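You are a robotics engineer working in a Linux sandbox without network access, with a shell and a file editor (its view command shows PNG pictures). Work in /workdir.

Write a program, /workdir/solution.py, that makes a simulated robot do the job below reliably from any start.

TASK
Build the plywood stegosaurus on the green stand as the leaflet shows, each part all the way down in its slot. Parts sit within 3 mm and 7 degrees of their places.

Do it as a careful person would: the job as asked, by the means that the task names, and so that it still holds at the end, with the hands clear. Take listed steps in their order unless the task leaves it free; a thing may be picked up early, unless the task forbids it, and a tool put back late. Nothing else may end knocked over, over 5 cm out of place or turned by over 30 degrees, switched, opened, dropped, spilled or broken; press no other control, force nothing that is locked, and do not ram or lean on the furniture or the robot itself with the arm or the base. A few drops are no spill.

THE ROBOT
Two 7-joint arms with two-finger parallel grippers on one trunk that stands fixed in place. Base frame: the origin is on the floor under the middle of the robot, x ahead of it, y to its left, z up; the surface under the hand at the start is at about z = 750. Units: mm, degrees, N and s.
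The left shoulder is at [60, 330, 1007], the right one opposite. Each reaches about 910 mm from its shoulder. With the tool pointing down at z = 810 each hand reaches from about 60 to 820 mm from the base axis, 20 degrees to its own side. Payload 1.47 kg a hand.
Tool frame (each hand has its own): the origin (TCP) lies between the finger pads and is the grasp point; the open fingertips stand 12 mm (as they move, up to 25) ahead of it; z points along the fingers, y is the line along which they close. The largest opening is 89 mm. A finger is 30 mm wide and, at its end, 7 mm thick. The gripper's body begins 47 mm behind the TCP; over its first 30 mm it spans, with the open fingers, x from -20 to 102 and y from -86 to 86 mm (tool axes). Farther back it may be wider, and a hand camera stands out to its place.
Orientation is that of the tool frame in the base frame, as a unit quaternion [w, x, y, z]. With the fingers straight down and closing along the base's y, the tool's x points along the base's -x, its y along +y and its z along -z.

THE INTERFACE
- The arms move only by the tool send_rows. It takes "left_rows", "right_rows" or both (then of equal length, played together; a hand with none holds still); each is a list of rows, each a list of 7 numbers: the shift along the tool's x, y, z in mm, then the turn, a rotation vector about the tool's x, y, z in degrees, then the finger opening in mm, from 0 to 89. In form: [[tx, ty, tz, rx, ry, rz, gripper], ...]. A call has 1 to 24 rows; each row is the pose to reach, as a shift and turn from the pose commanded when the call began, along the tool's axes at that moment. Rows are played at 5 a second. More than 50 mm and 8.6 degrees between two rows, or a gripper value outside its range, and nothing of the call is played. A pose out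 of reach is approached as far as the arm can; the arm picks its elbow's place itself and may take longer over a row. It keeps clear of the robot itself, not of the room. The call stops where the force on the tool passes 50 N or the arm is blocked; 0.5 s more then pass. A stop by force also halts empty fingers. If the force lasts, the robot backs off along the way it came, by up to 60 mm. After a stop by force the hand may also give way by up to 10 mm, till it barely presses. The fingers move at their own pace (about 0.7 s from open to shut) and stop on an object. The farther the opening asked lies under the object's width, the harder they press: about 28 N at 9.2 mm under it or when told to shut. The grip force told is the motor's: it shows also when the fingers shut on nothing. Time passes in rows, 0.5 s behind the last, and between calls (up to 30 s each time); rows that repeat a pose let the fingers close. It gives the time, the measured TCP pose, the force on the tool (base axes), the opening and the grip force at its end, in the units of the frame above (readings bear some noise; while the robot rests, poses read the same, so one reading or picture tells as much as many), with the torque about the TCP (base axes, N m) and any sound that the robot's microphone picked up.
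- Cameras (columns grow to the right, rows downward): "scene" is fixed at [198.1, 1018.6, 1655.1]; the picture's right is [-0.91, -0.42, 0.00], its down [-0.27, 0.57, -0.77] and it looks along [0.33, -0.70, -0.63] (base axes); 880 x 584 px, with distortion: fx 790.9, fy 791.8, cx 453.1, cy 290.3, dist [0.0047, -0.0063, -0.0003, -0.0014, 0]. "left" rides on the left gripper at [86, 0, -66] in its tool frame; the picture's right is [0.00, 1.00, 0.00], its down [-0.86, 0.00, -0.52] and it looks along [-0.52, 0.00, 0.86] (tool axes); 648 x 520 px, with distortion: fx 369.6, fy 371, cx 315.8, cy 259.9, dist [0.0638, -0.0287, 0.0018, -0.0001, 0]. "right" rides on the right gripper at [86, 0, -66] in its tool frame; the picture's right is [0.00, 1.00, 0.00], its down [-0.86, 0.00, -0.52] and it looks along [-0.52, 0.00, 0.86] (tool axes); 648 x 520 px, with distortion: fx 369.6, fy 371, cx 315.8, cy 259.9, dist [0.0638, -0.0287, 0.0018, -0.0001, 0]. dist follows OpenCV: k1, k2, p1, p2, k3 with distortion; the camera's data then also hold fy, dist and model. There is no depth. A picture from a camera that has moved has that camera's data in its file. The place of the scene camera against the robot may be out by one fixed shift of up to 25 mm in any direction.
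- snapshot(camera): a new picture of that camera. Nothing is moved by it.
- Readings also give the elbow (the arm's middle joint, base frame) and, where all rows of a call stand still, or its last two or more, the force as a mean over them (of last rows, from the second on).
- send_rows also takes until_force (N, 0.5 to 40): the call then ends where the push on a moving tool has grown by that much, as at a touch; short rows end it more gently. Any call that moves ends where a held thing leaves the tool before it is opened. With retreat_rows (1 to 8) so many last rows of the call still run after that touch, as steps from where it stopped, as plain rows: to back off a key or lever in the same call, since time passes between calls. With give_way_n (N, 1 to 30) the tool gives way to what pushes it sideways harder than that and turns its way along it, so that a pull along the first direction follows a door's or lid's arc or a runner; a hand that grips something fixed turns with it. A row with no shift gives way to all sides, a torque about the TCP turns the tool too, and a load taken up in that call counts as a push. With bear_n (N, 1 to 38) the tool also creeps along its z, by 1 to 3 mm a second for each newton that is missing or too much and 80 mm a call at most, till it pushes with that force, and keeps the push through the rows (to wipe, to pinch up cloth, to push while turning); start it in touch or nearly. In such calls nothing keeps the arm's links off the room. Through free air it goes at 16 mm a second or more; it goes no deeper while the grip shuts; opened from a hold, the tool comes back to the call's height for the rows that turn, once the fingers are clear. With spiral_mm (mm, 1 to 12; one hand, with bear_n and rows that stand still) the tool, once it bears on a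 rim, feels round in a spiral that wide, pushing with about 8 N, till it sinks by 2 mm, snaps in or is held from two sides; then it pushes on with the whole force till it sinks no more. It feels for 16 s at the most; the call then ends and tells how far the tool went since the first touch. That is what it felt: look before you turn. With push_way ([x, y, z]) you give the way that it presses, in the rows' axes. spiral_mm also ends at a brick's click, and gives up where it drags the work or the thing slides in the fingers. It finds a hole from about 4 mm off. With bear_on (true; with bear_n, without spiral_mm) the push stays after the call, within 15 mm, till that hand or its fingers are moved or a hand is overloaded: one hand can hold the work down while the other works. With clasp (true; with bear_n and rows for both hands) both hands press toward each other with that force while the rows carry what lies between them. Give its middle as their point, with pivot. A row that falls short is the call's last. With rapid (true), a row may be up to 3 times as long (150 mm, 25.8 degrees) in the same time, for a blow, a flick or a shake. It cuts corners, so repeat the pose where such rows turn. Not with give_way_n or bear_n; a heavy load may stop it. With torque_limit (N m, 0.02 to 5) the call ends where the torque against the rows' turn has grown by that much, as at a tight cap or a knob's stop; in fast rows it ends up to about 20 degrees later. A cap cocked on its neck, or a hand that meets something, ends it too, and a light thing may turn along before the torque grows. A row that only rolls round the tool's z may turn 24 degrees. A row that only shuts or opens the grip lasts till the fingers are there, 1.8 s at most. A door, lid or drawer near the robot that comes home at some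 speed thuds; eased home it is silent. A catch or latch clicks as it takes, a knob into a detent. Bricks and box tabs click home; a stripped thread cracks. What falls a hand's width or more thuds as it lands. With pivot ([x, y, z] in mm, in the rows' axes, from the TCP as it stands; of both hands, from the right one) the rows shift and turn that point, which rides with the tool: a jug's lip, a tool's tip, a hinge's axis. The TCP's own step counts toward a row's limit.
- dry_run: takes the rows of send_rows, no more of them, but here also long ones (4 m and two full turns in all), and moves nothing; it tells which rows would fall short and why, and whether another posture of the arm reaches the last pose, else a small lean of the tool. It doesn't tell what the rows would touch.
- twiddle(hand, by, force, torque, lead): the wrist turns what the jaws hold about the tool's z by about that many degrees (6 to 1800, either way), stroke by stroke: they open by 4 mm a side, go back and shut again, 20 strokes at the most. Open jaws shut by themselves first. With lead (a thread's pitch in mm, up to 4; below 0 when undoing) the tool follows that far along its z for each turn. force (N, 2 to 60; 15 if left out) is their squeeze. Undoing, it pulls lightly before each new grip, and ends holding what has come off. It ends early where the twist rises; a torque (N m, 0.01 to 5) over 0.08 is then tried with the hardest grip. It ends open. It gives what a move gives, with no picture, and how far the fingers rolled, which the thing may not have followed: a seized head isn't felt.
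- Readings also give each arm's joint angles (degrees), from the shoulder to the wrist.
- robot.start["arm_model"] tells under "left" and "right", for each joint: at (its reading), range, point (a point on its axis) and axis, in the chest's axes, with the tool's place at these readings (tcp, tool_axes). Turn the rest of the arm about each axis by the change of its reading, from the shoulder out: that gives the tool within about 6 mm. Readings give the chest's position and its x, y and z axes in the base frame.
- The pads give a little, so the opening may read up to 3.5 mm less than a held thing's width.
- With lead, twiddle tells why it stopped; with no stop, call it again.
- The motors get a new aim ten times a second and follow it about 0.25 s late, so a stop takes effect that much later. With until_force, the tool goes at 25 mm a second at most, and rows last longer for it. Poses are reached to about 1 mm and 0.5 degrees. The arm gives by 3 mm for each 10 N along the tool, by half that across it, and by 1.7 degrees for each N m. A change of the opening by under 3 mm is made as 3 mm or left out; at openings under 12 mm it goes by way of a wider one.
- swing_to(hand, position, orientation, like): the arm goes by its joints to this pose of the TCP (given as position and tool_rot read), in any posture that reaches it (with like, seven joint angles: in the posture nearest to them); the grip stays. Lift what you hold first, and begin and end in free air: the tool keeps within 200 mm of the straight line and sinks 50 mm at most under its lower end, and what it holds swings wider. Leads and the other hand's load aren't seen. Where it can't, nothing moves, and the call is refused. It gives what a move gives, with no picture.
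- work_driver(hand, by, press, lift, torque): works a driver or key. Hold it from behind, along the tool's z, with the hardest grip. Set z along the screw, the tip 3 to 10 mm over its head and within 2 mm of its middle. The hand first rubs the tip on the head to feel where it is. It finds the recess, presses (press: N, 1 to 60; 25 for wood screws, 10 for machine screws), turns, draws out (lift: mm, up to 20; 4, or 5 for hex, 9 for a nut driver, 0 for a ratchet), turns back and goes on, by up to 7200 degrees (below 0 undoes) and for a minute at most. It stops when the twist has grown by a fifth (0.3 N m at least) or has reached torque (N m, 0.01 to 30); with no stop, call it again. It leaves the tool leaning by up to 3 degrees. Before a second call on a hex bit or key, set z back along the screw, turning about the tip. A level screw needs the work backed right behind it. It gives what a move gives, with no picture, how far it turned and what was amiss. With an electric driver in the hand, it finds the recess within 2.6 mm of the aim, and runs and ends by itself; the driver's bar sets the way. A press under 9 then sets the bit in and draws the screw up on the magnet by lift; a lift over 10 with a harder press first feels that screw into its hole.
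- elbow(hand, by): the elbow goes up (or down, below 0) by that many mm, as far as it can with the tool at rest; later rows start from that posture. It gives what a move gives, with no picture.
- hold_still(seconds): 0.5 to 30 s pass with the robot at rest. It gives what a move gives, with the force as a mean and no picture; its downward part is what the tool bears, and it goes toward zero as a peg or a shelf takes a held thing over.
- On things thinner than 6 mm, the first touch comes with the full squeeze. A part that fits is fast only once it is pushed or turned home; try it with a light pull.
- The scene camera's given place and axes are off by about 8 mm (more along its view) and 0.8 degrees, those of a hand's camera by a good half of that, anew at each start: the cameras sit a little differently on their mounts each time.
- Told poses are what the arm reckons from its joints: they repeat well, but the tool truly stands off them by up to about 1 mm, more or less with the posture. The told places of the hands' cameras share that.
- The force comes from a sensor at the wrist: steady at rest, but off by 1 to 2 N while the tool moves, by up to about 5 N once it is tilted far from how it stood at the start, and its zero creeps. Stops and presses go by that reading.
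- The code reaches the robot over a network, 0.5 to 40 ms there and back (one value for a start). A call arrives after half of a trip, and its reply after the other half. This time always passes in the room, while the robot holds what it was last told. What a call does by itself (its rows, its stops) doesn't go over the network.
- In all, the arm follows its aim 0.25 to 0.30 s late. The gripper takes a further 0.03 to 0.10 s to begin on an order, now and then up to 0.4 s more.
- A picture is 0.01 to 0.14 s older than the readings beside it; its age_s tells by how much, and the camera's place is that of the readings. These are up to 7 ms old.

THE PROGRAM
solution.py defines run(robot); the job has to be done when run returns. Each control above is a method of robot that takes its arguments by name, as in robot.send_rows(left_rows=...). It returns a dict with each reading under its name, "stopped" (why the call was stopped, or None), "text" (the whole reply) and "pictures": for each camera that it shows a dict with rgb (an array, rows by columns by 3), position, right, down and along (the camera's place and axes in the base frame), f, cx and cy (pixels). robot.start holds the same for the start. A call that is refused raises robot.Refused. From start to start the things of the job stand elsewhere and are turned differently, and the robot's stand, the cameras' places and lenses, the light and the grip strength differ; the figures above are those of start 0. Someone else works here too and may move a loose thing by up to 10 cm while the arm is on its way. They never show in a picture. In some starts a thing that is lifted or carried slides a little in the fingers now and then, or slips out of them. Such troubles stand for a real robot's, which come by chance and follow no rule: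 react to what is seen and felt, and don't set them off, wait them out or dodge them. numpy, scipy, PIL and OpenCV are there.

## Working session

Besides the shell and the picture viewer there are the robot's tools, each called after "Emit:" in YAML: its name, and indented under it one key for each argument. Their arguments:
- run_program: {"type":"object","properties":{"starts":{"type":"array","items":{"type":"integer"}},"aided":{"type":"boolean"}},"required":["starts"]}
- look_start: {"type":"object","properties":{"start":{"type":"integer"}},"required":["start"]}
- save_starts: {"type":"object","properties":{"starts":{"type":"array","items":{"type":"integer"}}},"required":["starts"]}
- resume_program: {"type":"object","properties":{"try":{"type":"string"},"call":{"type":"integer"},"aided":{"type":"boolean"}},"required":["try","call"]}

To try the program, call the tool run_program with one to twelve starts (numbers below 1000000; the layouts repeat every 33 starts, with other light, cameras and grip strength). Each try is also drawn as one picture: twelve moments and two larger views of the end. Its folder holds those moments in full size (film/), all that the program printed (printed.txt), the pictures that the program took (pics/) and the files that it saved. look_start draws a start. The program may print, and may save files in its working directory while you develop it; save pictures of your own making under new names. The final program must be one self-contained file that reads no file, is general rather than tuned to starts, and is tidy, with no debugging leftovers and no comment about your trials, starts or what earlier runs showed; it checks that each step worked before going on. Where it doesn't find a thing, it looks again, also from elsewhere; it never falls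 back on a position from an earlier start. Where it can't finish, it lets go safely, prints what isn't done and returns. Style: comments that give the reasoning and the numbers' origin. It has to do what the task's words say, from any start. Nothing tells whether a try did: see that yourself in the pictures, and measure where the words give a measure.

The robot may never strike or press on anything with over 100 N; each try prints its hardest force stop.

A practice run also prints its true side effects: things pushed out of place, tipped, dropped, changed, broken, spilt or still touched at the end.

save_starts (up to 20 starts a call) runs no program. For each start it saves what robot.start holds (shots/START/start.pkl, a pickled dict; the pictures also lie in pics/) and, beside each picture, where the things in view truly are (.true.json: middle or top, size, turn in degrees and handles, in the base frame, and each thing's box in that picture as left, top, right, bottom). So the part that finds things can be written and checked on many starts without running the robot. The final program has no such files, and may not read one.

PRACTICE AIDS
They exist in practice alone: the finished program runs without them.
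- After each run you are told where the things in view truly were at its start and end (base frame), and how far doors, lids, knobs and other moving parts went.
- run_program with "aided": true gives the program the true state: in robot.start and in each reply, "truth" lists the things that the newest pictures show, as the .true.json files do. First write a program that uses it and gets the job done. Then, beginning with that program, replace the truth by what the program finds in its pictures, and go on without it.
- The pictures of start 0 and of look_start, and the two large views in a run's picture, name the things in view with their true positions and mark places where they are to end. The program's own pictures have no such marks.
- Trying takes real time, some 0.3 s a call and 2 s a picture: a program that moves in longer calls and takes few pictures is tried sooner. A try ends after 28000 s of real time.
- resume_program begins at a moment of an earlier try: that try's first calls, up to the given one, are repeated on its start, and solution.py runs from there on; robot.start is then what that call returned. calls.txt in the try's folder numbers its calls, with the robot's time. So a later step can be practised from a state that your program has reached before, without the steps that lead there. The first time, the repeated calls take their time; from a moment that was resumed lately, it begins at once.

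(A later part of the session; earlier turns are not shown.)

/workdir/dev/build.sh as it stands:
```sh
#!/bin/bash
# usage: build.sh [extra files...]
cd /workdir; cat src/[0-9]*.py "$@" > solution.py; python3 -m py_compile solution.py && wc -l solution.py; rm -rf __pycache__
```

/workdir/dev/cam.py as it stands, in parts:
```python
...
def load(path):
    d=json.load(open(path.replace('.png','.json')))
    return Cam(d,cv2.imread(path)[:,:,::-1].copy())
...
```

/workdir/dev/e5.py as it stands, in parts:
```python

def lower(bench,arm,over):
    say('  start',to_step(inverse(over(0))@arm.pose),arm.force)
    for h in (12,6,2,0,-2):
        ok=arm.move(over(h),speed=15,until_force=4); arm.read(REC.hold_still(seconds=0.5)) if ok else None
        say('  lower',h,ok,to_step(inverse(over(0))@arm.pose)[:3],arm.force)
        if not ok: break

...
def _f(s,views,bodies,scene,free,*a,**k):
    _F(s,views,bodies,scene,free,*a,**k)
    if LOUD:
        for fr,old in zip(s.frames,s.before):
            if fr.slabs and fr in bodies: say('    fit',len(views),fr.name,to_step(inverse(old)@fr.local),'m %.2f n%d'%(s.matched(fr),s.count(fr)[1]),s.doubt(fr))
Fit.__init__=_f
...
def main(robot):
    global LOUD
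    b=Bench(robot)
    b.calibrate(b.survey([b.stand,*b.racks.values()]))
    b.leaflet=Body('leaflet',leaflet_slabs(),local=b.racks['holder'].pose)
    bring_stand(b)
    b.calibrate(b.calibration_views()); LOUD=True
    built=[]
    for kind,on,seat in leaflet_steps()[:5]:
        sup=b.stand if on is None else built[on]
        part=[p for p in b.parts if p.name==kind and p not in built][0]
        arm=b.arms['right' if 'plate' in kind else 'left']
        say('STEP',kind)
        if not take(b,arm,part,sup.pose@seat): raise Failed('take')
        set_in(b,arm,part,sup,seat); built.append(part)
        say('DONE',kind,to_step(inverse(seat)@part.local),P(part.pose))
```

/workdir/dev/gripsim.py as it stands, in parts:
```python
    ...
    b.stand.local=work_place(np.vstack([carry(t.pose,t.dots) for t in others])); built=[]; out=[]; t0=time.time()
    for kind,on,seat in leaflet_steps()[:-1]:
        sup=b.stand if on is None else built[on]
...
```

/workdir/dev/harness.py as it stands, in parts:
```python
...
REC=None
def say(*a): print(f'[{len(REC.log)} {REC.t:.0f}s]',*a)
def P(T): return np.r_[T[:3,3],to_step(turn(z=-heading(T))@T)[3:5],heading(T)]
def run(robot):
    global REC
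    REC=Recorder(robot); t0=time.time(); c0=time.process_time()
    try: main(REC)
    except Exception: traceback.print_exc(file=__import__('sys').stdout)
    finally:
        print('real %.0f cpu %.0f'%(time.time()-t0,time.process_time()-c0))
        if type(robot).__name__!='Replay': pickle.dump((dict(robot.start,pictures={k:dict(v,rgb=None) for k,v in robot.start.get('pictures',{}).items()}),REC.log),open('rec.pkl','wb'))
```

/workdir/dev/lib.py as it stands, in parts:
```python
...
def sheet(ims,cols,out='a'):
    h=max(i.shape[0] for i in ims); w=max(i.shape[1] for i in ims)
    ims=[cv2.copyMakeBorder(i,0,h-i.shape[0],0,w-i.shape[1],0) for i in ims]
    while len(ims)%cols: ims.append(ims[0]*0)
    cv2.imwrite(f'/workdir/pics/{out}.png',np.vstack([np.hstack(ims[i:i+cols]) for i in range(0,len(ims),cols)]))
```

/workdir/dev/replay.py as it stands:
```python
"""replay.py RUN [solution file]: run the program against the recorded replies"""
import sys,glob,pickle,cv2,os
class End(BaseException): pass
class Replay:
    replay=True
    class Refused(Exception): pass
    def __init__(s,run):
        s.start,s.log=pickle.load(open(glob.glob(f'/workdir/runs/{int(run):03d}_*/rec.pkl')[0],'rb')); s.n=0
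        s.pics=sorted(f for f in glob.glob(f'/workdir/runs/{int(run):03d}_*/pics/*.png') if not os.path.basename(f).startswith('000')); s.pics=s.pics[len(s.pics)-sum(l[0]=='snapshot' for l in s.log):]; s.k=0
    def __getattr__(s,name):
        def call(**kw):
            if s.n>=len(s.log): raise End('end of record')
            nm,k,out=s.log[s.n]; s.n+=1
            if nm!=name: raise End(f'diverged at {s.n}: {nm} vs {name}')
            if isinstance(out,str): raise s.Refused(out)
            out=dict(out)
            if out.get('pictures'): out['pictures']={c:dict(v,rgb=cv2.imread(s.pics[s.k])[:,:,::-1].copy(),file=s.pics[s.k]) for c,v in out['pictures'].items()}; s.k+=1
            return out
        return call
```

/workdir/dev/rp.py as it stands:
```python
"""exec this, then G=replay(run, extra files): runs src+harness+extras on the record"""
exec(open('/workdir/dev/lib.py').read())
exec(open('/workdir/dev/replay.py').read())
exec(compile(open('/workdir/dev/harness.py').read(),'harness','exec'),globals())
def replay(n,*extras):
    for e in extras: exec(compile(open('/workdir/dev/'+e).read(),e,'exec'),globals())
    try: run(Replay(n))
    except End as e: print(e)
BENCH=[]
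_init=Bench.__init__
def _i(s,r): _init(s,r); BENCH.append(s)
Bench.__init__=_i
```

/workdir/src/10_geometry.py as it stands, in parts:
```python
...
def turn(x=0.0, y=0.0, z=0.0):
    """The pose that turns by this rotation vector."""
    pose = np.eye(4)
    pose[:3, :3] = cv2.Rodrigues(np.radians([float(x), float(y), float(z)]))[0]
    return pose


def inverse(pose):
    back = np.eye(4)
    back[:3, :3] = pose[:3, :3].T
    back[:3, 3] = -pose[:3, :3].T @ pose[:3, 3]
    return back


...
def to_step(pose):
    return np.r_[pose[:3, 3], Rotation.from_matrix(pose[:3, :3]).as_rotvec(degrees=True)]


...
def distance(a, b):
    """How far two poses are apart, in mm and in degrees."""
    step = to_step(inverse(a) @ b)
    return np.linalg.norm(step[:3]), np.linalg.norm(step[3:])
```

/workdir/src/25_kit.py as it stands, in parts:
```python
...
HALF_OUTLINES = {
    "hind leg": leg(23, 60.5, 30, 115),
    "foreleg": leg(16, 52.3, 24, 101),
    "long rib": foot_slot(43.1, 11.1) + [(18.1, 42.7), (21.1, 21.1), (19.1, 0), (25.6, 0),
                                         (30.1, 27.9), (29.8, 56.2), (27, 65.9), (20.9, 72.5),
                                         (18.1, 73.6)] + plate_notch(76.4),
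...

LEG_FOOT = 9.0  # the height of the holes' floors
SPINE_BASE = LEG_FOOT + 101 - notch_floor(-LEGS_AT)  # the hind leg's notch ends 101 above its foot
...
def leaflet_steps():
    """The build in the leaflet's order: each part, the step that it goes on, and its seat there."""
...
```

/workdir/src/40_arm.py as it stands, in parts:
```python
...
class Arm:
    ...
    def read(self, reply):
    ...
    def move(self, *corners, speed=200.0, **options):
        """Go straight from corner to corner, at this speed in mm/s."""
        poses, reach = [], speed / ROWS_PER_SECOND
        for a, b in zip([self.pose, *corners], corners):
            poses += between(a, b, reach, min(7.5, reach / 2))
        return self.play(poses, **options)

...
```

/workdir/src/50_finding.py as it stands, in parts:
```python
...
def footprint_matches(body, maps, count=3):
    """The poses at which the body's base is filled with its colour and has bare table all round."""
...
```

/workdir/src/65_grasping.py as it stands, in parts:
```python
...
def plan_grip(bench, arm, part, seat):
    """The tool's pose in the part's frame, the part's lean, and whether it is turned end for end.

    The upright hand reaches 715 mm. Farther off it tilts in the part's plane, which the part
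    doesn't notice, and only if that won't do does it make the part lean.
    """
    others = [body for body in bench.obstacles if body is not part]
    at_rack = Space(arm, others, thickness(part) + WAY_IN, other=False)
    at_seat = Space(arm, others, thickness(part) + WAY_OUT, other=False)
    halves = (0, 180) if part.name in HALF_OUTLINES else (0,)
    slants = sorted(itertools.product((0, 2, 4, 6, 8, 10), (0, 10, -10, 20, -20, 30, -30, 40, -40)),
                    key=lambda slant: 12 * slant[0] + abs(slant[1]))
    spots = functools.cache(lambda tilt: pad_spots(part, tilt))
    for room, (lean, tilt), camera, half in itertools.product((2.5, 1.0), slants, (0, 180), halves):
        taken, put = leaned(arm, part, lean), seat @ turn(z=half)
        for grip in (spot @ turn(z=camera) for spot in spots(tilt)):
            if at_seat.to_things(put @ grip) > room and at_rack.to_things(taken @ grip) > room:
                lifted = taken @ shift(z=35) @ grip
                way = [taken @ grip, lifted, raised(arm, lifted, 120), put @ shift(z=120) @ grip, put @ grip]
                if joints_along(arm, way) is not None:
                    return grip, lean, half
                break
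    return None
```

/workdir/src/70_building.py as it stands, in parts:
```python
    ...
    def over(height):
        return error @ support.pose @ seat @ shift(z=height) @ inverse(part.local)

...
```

View /workdir/runs/016_start0/film.png

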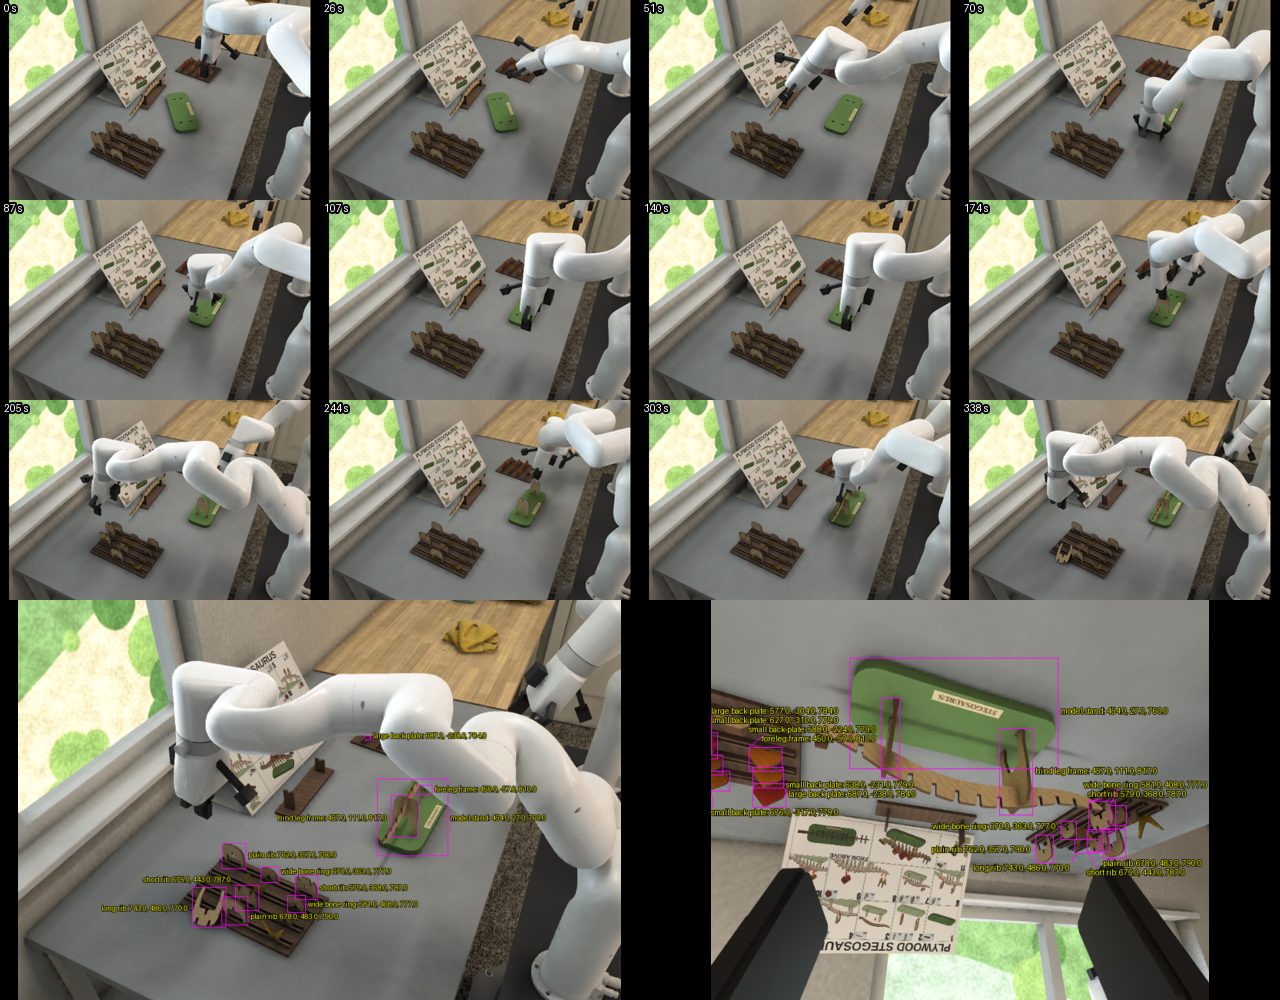

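```bash
cd /workdir && python3 - <<'EOF'
import pickle,numpy as np
st,log=pickle.load(open('/workdir/runs/016_start0/rec.pkl','rb'))
for i in list(range(100,108))+list(range(229,len(log))):
    n,k,o=log[i]
    if 't' in o: print(i+1,n,len(k.get('left_rows',[])),o['t'],o['left_position'],o['left_finger_gap'],o['left_gripper_force'],o['left_contact_force'],o['stopped'])
print(log[-1][2]['text'][-300:]); print(np.round(log[-1][1]['left_rows'],1)[:8])
print([ (i+1,l[2]['text'][-200:]) for i,l in enumerate(log) if not isinstance(l[2],str) and ('sound' in l[2]['text'] or 'heard' in l[2]['text'])])
print(log[-1][2].keys())
EOF
```

```text
101 send_rows 1 155.6 [765.8, 478.5, 916.6] 20.0 0.0 [-0.4, 0.1, 0.1] None
102 send_rows 2 157.8 [765.4, 477.6, 875.4] 20.0 0.0 [-0.3, 0.5, 0.1] None
103 send_rows 1 158.7 [765.5, 477.6, 875.6] 4.9 27.4 [-0.4, 0.5, 0.1] None
104 send_rows 2 159.7 [765.2, 478.7, 890.1] 4.9 26.6 [-0.3, -0.1, -0.4] None
105 send_rows 24 165.3 [509.5, 184.4, 1072.7] 4.9 27.0 [-0.6, 0.2, -0.1] None
106 send_rows 10 167.9 [462.5, 110.9, 902.1] 4.9 27.3 [-0.4, 0.5, 0.2] None
107 swing_to 0 171.5 [462.4, 110.9, 902.1] 4.9 26.8 [-0.2, 0.6, -0.1] None
108 send_rows 0 172.2 [462.4, 110.8, 902.1] 4.9 27.0 [-0.4, 0.3, -0.2] None
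230 send_rows 1 320.9 [740.6, 384.1, 959.9] 88.7 0.1 [-0.4, 0.3, -0.2] None
231 swing_to 0 327.1 [743.2, 439.1, 958.9] 88.7 0.1 [-0.4, 0.5, -0.2] None
232 send_rows 3 329.1 [743.4, 438.6, 880.9] 88.7 0.2 [0.2, 0.1, -0.6] None
233 hold_still 0 330.1 [743.2, 439.3, 880.2] 88.7 0.2 [-0.2, 0.1, -0.8] None
235 send_rows 1 332.1 [743.2, 439.3, 880.3] 19.6 0.0 [0.0, 0.0, -0.8] None
236 send_rows 2 334.8 [742.7, 438.2, 826.6] 19.6 0.0 [-0.6, -0.3, 0.0] None
237 send_rows 1 335.7 [742.6, 438.4, 826.7] 4.9 26.9 [-0.6, 0.5, -0.1] None
238 send_rows 2 336.7 [742.7, 437.9, 841.3] 4.9 26.7 [-0.3, 0.2, -0.7] None
239 send_rows 24 338.3 [742.2, 438.9, 1006.8] 0.0 23.0 [-0.2, 0.9, -0.8] stopped in row 5 (left hand): the held thing left the tool; the commanded pose is now the measured one
[1.9, -455.9, 1270.1]
left joints allow a turn about the tool's z of: [360.0, -10.0]
chest position: [0.3, 0.2, 1006.8]
chest axes: [[1.0, 0.0, -0.0002], [0.0, 1.0, -0.0001], [0.0002, 0.0001, 1.0]]
stopped in row 5 (left hand): the held thing left the tool; the commanded pose is now the measured one
[[-6.400e+00  1.000e-01 -3.570e+01  0.000e+00  0.000e+00  0.000e+00
   0.000e+00]
 [-1.290e+01  1.000e-01 -7.140e+01  0.000e+00  0.000e+00  0.000e+00
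   0.000e+00]
 [-1.930e+01  2.000e-01 -1.070e+02  0.000e+00  0.000e+00  0.000e+00
   0.000e+00]
 [-2.570e+01  2.000e-01 -1.427e+02  0.000e+00  0.000e+00  0.000e+00
   0.000e+00]
 [-3.210e+01  3.000e-01 -1.784e+02  0.000e+00  0.000e+00  0.000e+00
   0.000e+00]
 [-2.240e+01 -1.750e+01 -1.802e+02  1.300e+00 -0.000e+00  7.300e+00
   0.000e+00]
 [-1.270e+01 -3.530e+01 -1.820e+02  2.700e+00 -0.000e+00  1.470e+01
   0.000e+00]
 [-2.900e+00 -5.310e+01 -1.837e+02  4.000e+00 -0.000e+00  2.200e+01
   0.000e+00]]
[]
dict_keys(['stopped', 'text', 't', 'left_position', 'left_tool_rot', 'left_contact_force', 'left_wrist_torque', 'left_finger_gap', 'left_gripper_force', 'left_joint angles', 'left_elbow', 'right_position', 'right_tool_rot', 'right_contact_force', 'right_wrist_torque', 'right_finger_gap', 'right_gripper_force', 'right_joint angles', 'right_elbow', "left joints allow a turn about the tool's z of", 'chest position', 'chest axes', 'stopped in row 5 (left hand)', 'pictures'])
```

```bash
cd /workdir && python3 - <<'EOF'
s=open('src/25_kit.py').read()
s=s.replace("LEG_FOOT = 9.0","LEG_FOOT = 10.0")
open('src/25_kit.py','w').write(s)
s=open('src/65_grasping.py').read()
s=s.replace('''    halves = (0, 180) if part.name in HALF_OUTLINES else (0,)
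''','''    # All but the backbone and the skull fit either way round; the lesser turn is tried first.
    halves = sorted((0, 180) if part.name in HALF_OUTLINES else (0,),
                    key=lambda half: distance(part.pose, seat @ turn(z=half))[1])
''')
s=s.replace("for room, (lean, tilt), camera, half in itertools.product((2.5, 1.0), slants, (0, 180), halves):","for room, (lean, tilt), half, camera in itertools.product((2.5, 1.0), slants, halves, (180, 0)):")
open('src/65_grasping.py','w').write(s)
s=open('dev/e5.py').read()
a=s.index('def lower'); b=s.index('_F=')
s=s[:a]+'''def lower(bench,arm,over):
    ok=arm.move(over(0),speed=20,until_force=4); part=arm.held
    say('  lower',ok,to_step(inverse(over(0)@part.local)@part.pose),arm.force)

'''+s[b:]
s=s.replace("leaflet_steps()[:5]","leaflet_steps()[:-1]").replace("if fr.slabs and fr in bodies","if fr.slabs and fr in bodies and fr is s.frames[-1]")
s=s.replace("        say('DONE',kind,to_step(inverse(seat)@part.local),P(part.pose))","        say('DONE',kind,to_step(inverse(seat)@part.local),P(part.pose)); print(' '*0,end='')")
open('dev/e5.py','w').write(s)
s=open('dev/harness.py').read()
s=s.replace("        print('real %.0f","        print('\\n'*2500)\n        print('real %.0f")
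open('dev/harness.py','w').write(s)
EOF
dev/build.sh dev/harness.py dev/e5.py
```

```text
1536 solution.py
```

Emit:
run_program:
  starts: [1,2,3,4]

```text
start 1: the program ran to its end; ended at 599 s after 394 calls; force stops 0; side effects: none; picture: runs/017_start1/film.png
truly, at the start (base frame, mm): model stand middle [502.0, 49.0, 760.0], turned 53.0 degrees; hind leg frame middle [740.0, 457.0, 815.0], turned -11.0 degrees; foreleg frame middle [725.0, 379.0, 808.0], turned -11.0 degrees; short rib middle [537.0, 374.0, 787.0], turned -11.0 degrees; small back plate middle [528.0, -250.0, 779.0], turned -87.0 degrees; small back plate middle [583.0, -327.0, 779.0], turned -87.0 degrees; plain rib middle [649.0, 474.0, 790.0], turned -11.0 degrees; long rib middle [732.0, 418.0, 796.0], turned -11.0 degrees; large back plate middle [533.0, -330.0, 784.0], turned -87.0 degrees; large back plate middle [628.0, -245.0, 784.0], turned -87.0 degrees; plain rib middle [717.0, 339.0, 790.0], turned -11.0 degrees; short rib middle [642.0, 435.0, 787.0], turned -11.0 degrees; small back plate middle [578.0, -247.0, 779.0], turned -87.0 degrees; small back plate middle [633.0, -325.0, 779.0], turned -87.0 degrees; wide bone ring middle [544.0, 413.0, 777.0], turned -11.0 degrees; wide bone ring middle [627.0, 356.0, 777.0], turned -11.0 degrees
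truly, at the end (base frame, mm): model stand middle [447.0, 41.0, 760.0], turned -91.0 degrees; hind leg frame middle [449.0, 125.0, 817.0], turned -1.0 degrees; foreleg frame middle [446.0, -43.0, 810.0], turned -1.0 degrees; short rib middle [536.0, 373.0, 787.0], turned -11.0 degrees; small back plate middle [528.0, -250.0, 779.0], turned -87.0 degrees; plain rib middle [649.0, 474.0, 790.0], turned -11.0 degrees; long rib middle [749.0, 456.0, 772.0], turned -19.0 degrees; large back plate middle [628.0, -245.0, 784.0], turned -87.0 degrees; plain rib middle [717.0, 339.0, 790.0], turned -11.0 degrees; short rib middle [642.0, 435.0, 787.0], turned -11.0 degrees; small back plate middle [578.0, -247.0, 779.0], turned -87.0 degrees; wide bone ring middle [544.0, 413.0, 777.0], turned -11.0 degrees; wide bone ring middle [627.0, 356.0, 777.0], turned -11.0 degrees; narrow bone ring middle [551.0, 452.0, 773.0], turned -11.0 degrees; tail spike fork middle [559.0, 491.0, 782.0], turned -11.0 degrees; tail spike fork middle [634.0, 395.0, 782.0], turned -11.0 degrees

































































































































































































































































































































































































































































































































































































































































































































































































































































































































































































































































































































































































































































































































































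


















































































































































































































































































































































































































































































































































































































































































































































































































































































































































































































































































































































































































real 468 cpu 51

start 2: the program ran to its end; ended at 532 s after 337 calls; force stops 0; side effects: dino rib3 is still touched; picture: runs/017_start2/film.png
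truly, at the start (base frame, mm): model stand middle [485.0, 121.0, 760.0], turned 32.0 degrees; hind leg frame middle [675.0, 578.0, 815.0], turned -4.0 degrees; foreleg frame middle [669.0, 498.0, 808.0], turned -4.0 degrees; short rib middle [482.0, 472.0, 787.0], turned -4.0 degrees; small back plate middle [522.0, -150.0, 779.0], turned -68.0 degrees; small back plate middle [598.0, -206.0, 779.0], turned -68.0 degrees; plain rib middle [583.0, 585.0, 790.0], turned -4.0 degrees; long rib middle [672.0, 538.0, 796.0], turned -4.0 degrees; large back plate middle [551.0, -225.0, 784.0], turned -68.0 degrees; large back plate middle [615.0, -113.0, 784.0], turned -68.0 degrees; plain rib middle [666.0, 458.0, 790.0], turned -4.0 degrees; short rib middle [580.0, 545.0, 787.0], turned -4.0 degrees; small back plate middle [568.0, -132.0, 779.0], turned -68.0 degrees; small back plate middle [644.0, -188.0, 779.0], turned -68.0 degrees; wide bone ring middle [485.0, 512.0, 777.0], turned -4.0 degrees; wide bone ring middle [574.0, 465.0, 777.0], turned -4.0 degrees
truly, at the end (base frame, mm): model stand middle [418.0, 96.0, 760.0], turned -89.0 degrees; hind leg frame middle [417.0, 180.0, 817.0], turned 1.0 degrees; foreleg frame middle [420.0, 12.0, 810.0], turned 1.0 degrees; short rib middle [482.0, 472.0, 787.0], turned -4.0 degrees; small back plate middle [522.0, -150.0, 779.0], turned -68.0 degrees; small back plate middle [598.0, -206.0, 779.0], turned -68.0 degrees; plain rib middle [583.0, 585.0, 790.0], turned -4.0 degrees; long rib middle [416.0, 97.0, 938.0], turned 1.0 degrees; large back plate middle [551.0, -225.0, 784.0], turned -68.0 degrees; large back plate middle [615.0, -113.0, 784.0], turned -68.0 degrees; plain rib middle [666.0, 458.0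, 790.0], turned -4.0 degrees; short rib middle [580.0, 545.0, 787.0], turned -4.0 degrees; small back plate middle [568.0, -132.0, 779.0], turned -68.0 degrees; small back plate middle [644.0, -188.0, 779.0], turned -68.0 degrees; wide bone ring middle [485.0, 512.0, 777.0], turned -4.0 degrees; wide bone ring middle [574.0, 465.0, 777.0], turned -4.0 degrees





















































































































































































































































































































































































































































































































































































































































































































































































































































































































































































































































































































































































































































































































































































































































































































































































































































































































































































































































































































































































































































































































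






























































































































































































































































































































































































































































real 423 cpu 47

start 3: the program ran to its end; ended at 44 s after 30 calls; force stops 0; side effects: none; picture: runs/017_start3/film.png
truly, at the start (base frame, mm): model stand middle [550.0, 85.0, 760.0], turned 14.0 degrees; hind leg frame middle [716.0, 489.0, 815.0], turned 3.0 degrees; foreleg frame middle [720.0, 409.0, 808.0], turned 3.0 degrees; short rib middle [538.0, 361.0, 787.0], turned 3.0 degrees; small back plate middle [646.0, -223.0, 779.0], turned -91.0 degrees; small back plate middle [694.0, -304.0, 779.0], turned -91.0 degrees; plain rib middle [624.0, 485.0, 790.0], turned 3.0 degrees; long rib middle [718.0, 449.0, 796.0], turned 3.0 degrees; large back plate middle [644.0, -303.0, 784.0], turned -91.0 degrees; large back plate middle [746.0, -225.0, 784.0], turned -91.0 degrees; plain rib middle [722.0, 369.0, 790.0], turned 3.0 degrees; short rib middle [626.0, 445.0, 787.0], turned 3.0 degrees; small back plate middle [696.0, -224.0, 779.0], turned -91.0 degrees; small back plate middle [744.0, -305.0, 779.0], turned -91.0 degrees; wide bone ring middle [536.0, 401.0, 777.0], turned 3.0 degrees; wide bone ring middle [630.0, 365.0, 777.0], turned 3.0 degrees
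truly, at the end (base frame, mm): model stand middle [550.0, 85.0, 760.0], turned 14.0 degrees; hind leg frame middle [716.0, 489.0, 815.0], turned 3.0 degrees; foreleg frame middle [720.0, 409.0, 808.0], turned 3.0 degrees; short rib middle [538.0, 361.0, 787.0], turned 3.0 degrees; small back plate middle [646.0, -223.0, 779.0], turned -91.0 degrees; small back plate middle [694.0, -304.0, 779.0], turned -91.0 degrees; plain rib middle [624.0, 485.0, 790.0], turned 3.0 degrees; long rib middle [718.0, 449.0, 796.0], turned 3.0 degrees; large back plate middle [644.0, -303.0, 784.0], turned -91.0 degrees; large back plate middle [746.0, -225.0, 784.0], turned -91.0 degrees; plain rib middle [722.0, 369.0, 790.0], turned 3.0 degrees; short rib middle [626.0, 445.0, 787.0], turned 3.0 degrees; small back plate middle [696.0, -224.0, 779.0], turned -91.0 degrees; small back plate middle [744.0, -305.0, 779.0], turned -91.0 degrees; wide bone ring middle [536.0, 401.0, 777.0], turned 3.0 degrees; wide bone ring middle [630.0, 365.0, 777.0], turned 3.0 degrees













































































































































































































































































































































































































































































































































































































































































































































































































































































































































































































































































































































































































































































































































































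







































































































































































































































































































































































































































































































































































































































































































































































































































































































































































































































































































































































































real 60 cpu 13

start 4: the program ran to its end; ended at 424 s after 271 calls; force stops 0; side effects: dino rib3 is still touched; picture: runs/017_start4/film.png
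truly, at the start (base frame, mm): model stand middle [610.0, 17.0, 760.0], turned -99.0 degrees; hind leg frame middle [744.0, 476.0, 815.0], turned 1.0 degrees; foreleg frame middle [746.0, 396.0, 808.0], turned 1.0 degrees; short rib middle [562.0, 353.0, 787.0], turned 1.0 degrees; small back plate middle [589.0, -240.0, 779.0], turned -76.0 degrees; small back plate middle [657.0, -305.0, 779.0], turned -76.0 degrees; plain rib middle [652.0, 474.0, 790.0], turned 1.0 degrees; long rib middle [745.0, 436.0, 796.0], turned 1.0 degrees; large back plate middle [609.0, -318.0, 784.0], turned -76.0 degrees; large back plate middle [686.0, -215.0, 784.0], turned -76.0 degrees; plain rib middle [746.0, 356.0, 790.0], turned 1.0 degrees; short rib middle [653.0, 434.0, 787.0], turned 1.0 degrees; small back plate middle [637.0, -228.0, 779.0], turned -76.0 degrees; small back plate middle [706.0, -293.0, 779.0], turned -76.0 degrees; wide bone ring middle [562.0, 393.0, 777.0], turned 1.0 degrees; wide bone ring middle [654.0, 355.0, 777.0], turned 1.0 degrees
truly, at the end (base frame, mm): model stand middle [428.0, 33.0, 760.0], turned -94.0 degrees; hind leg frame middle [434.0, 117.0, 817.0], turned -4.0 degrees; foreleg frame middle [422.0, -51.0, 810.0], turned -4.0 degrees; short rib middle [562.0, 353.0, 787.0], turned 1.0 degrees; small back plate middle [589.0, -240.0, 779.0], turned -76.0 degrees; small back plate middle [657.0, -305.0, 779.0], turned -76.0 degrees; plain rib middle [652.0, 474.0, 790.0], turned 1.0 degrees; long rib middle [428.0, 33.0, 939.0], turned -4.0 degrees; large back plate middle [609.0, -318.0, 784.0], turned -76.0 degrees; large back plate middle [686.0, -215.0, 784.0], turned -76.0 degrees; plain rib middle [746.0, 356.0, 790.0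], turned 1.0 degrees; short rib middle [653.0, 434.0, 787.0], turned 1.0 degrees; small back plate middle [637.0, -228.0, 779.0], turned -76.0 degrees; small back plate middle [706.0, -293.0, 779.0], turned -76.0 degrees; wide bone ring middle [562.0, 393.0, 777.0], turned 1.0 degrees; wide bone ring middle [654.0, 355.0, 777.0], turned 1.0 degrees
































































































































































































































































































































































































































































































































































































































































































































































































































































































































































































































































































































































































































































































































































































































































































































































































































































































































































































































































































































































































































































































































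



















































































































































































































































































































































































































































real 358 cpu 48
```

```bash
cd /workdir; python3 - <<'EOF'
s=open('dev/harness.py').read()
s=s.replace("        print('\\n'*2500)\n","")
s=s.replace("def say(*a): print(f'[{len(REC.log)} {REC.t:.0f}s]',*a)","LOG=None\ndef say(*a): print(f'[{len(REC.log)} {REC.t:.0f}s]',*a,file=LOG,flush=True)")
s=s.replace("    global REC\n","    global REC,LOG\n    if type(robot).__name__!='Replay': LOG=open('log.txt','w')\n")
s=s.replace("except Exception: traceback.print_exc(file=__import__('sys').stdout)","except Exception as e: traceback.print_exc(file=LOG); print('ERROR',repr(e))")
open('dev/harness.py','w').write(s)
EOF
for s in 1 2 3 4; do echo == $s; grep -v '^$' runs/017_start$s/printed.txt | grep -v '^    \S\|^ *[~^]*$' | grep "DONE\|lower\|File\|Error\|Failed" | cut -c1-140 | tail -12; done; python3 - <<'EOF'
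import pickle,numpy as np
st,log=pickle.load(open('/workdir/runs/017_start1/rec.pkl','rb'))
for i in list(range(len(log)-5,len(log))):
    n,k,o=log[i]
    if 't' in o: print(i+1,n,len(k.get('left_rows',[])),o['t'],o['left_position'],o['left_finger_gap'],o['left_gripper_force'],o['left_contact_force'],o['stopped'])
print(np.round(log[-1][1]['left_rows'],1)[:8])
EOF
```

```text
== 1
[295 469s]   lower True [-0.32  0.64  0.53  0.32 -0.09 -0.09] [-0.2 -0.2  2.2]
[302 474s] DONE hind leg [-0.13  0.14  0.62  0.07 -0.   -0.09] [448.4  124.94 760.62   0.07  -0.    -0.98]
[332 520s]   lower False [-0.46 -0.63  0.93 -0.14  0.27  0.32] [ 0.9 -0.3  1. ]
[339 525s] DONE foreleg [-0.02 -0.76  0.04 -0.86  0.84  0.31] [445.72 -42.77 760.04  -0.86   0.84  -0.62]
[371 570s]   lower True [-0.    0.16  0.77 -0.04  0.15 -0.02] [-0.1  0.   2.4]
[378 575s] DONE backbone [ 0.11 -0.2   0.11 -0.16 -0.13 -0.08] [447.11  40.46 816.11  -0.16  -0.13 -90.99]
  File "solution.py", line 1501, in run
  File "solution.py", line 1535, in main
  File "solution.py", line 1456, in set_in
  File "solution.py", line 1091, in go
  File "solution.py", line 972, in travel
<run_path>.Failed: the left hand was stopped on its way
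== 2
[239 397s]   lower False [-0.01 -0.71  9.64 -0.17  0.12  0.12] [0.  0.1 0. ]
[246 402s] DONE hind leg [ 0.6   0.44  0.84  0.06 -0.15 -0.1 ] [416.94 180.86 760.84   0.06  -0.15   1.29]
[277 448s]   lower False [ 0.1  -0.27  0.77  0.21 -0.22  0.32] [0.4 0.1 0.8]
[284 453s] DONE foreleg [ 0.05 -0.8   0.39 -0.31  0.03  0.37] [420.8   12.14 760.39  -0.31   0.03   1.81]
[314 498s]   lower True [-0.19  0.02  0.38  0.24  0.08  0.13] [ 0.   0.  -0.1]
[321 504s] DONE backbone [-0.02 -0.27  0.24  0.19  0.05 -0.04] [418.67  96.37 816.24   0.19   0.05 -88.68]
  File "solution.py", line 1501, in run
  File "solution.py", line 1535, in main
  File "solution.py", line 1458, in set_in
  File "solution.py", line 1440, in fit_model
AttributeError: 'NoneType' object has no attribute 'tool'
== 3
  File "solution.py", line 1501, in run
  File "solution.py", line 1524, in main
  File "solution.py", line 1108, in survey
<run_path>.Failed: the holder can't be found
== 4
[173 291s]   lower True [ 0.18 -0.48  0.55 -0.02  0.03 -0.35] [-0.9  0.5  1.5]
[180 297s] DONE hind leg [-0.08 -0.39  0.62 -0.22  0.01 -0.42] [434.48 117.08 760.62  -0.22   0.    -4.46]
[211 341s]   lower True [-0.08  0.02  0.52  0.01  0.18 -0.15] [ 0.2 -0.2  0.7]
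[218 346s] DONE foreleg [ 0.52 -0.15 -0.93 -1.12  1.17 -0.14] [422.75 -49.46 759.07  -1.12   1.17  -4.32]
[248 392s]   lower False [ 0.17  0.44  0.65 -0.02 -0.03  0.32] [-0.1  0.2  0.1]
[255 397s] DONE backbone [ 0.17 -0.05  0.33  0.13  0.03  0.01] [428.78  33.59 816.33   0.13   0.03 -94.1 ]
  File "solution.py", line 1501, in run
  File "solution.py", line 1535, in main
  File "solution.py", line 1458, in set_in
  File "solution.py", line 1440, in fit_model
AttributeError: 'NoneType' object has no attribute 'tool'
390 send_rows 1 592.2 [754.0, 412.9, 879.0] 20.5 0.0 [0.4, 0.0, 0.1] None
391 send_rows 2 594.9 [752.3, 413.1, 827.1] 20.5 0.0 [0.4, -0.1, 0.5] None
392 send_rows 1 595.9 [752.4, 413.4, 827.1] 5.2 26.7 [0.5, 0.4, 0.4] None
393 send_rows 2 596.9 [752.9, 413.2, 842.4] 4.8 26.4 [0.4, -0.1, 0.1] None
394 send_rows 19 598.6 [727.3, 409.5, 975.6] 0.0 20.0 [0.3, -0.2, 0.6] stopped in row 4 (left hand): the held thing left the tool; the commanded pose is now the measured one
[[-6.300e+00  2.200e+00 -3.450e+01  0.000e+00  0.000e+00  0.000e+00
   0.000e+00]
 [-1.270e+01  4.500e+00 -6.890e+01  0.000e+00  0.000e+00  0.000e+00
   0.000e+00]
 [-1.900e+01  6.700e+00 -1.034e+02  0.000e+00  0.000e+00  0.000e+00
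   0.000e+00]
 [-2.530e+01  9.000e+00 -1.378e+02  0.000e+00  0.000e+00  0.000e+00
   0.000e+00]
 [-3.160e+01  1.120e+01 -1.723e+02  0.000e+00  0.000e+00  0.000e+00
   0.000e+00]
 [-4.620e+01  4.540e+01 -1.722e+02  0.000e+00 -0.000e+00 -8.000e-01
   0.000e+00]
 [-6.080e+01  7.960e+01 -1.722e+02  0.000e+00 -1.000e-01 -1.700e+00
   0.000e+00]
 [-7.530e+01  1.137e+02 -1.721e+02  0.000e+00 -1.000e-01 -2.500e+00
   0.000e+00]]
```

```bash
cd /workdir && sed -i "s|glob.glob(f'/workdir/runs/{int(run):03d}_\*/rec.pkl')|glob.glob(f'/workdir/runs/{run}*/rec.pkl')|; s|glob.glob(f'/workdir/runs/{int(run):03d}_\*/pics/\*.png')|glob.glob(f'/workdir/runs/{run}/pics/*.png')|; s|runs/{run}\*/rec|runs/{run}/rec|" dev/replay.py && cat > /tmp/t.py <<'EOF'
exec(open('/workdir/dev/rp.py').read())
ol=locate
def locate(body,load,views,maps,things):
    r=ol(body,load,views,maps,things); say(body.name,r,P(body.pose))
    if not r:
        for p in footprint_matches(body,maps): print(P(p))
        cv2.imwrite('pics/b.png',cv2.resize((np.dstack([maps['table']*.4,maps['green'],maps['rack']])*255).astype(np.uint8),None,fx=2,fy=2))
        sheet([cv2.resize(v.rgb[::-1,::-1,::-1],None,fx=.6,fy=.6) for v in views[:4]]+[cv2.resize(cv2.imread('pics/b.png'),None,fx=.5,fy=.5)],3)
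    return r
replay('017_start3','e5.py')
EOF
python3 /tmp/t.py 2>&1 | cut -c1-200 | grep -v "^ "
```

```text
[12 16s] stand True [553.67  89.52 750.     0.    -0.    13.87]
[12 16s] bone rack True [632.75 425.61 750.     0.    -0.     2.56]
[12 16s] plate rack True [ 667.87 -258.9   750.     -0.      0.    -91.46]
[12 16s] holder False [0. 0. 0. 0. 0. 0.]
[ 673. -210.  750.    0.    0.    0.]
[ 670. -306.  750.    0.    0.    0.]
[613. 375. 750.   0.   0.   0.]
[30 44s] holder False [0. 0. 0. 0. 0. 0.]
Traceback (most recent call last):
Failed: the holder can't be found
[ 670. -210.  750.    0.    0.    0.]
[ 664. -306.  750.    0.    0.    0.]
[ 586. -282.  750.    0.    0.   85.]
ERROR Failed("the holder can't be found")
real 15 cpu 14
```

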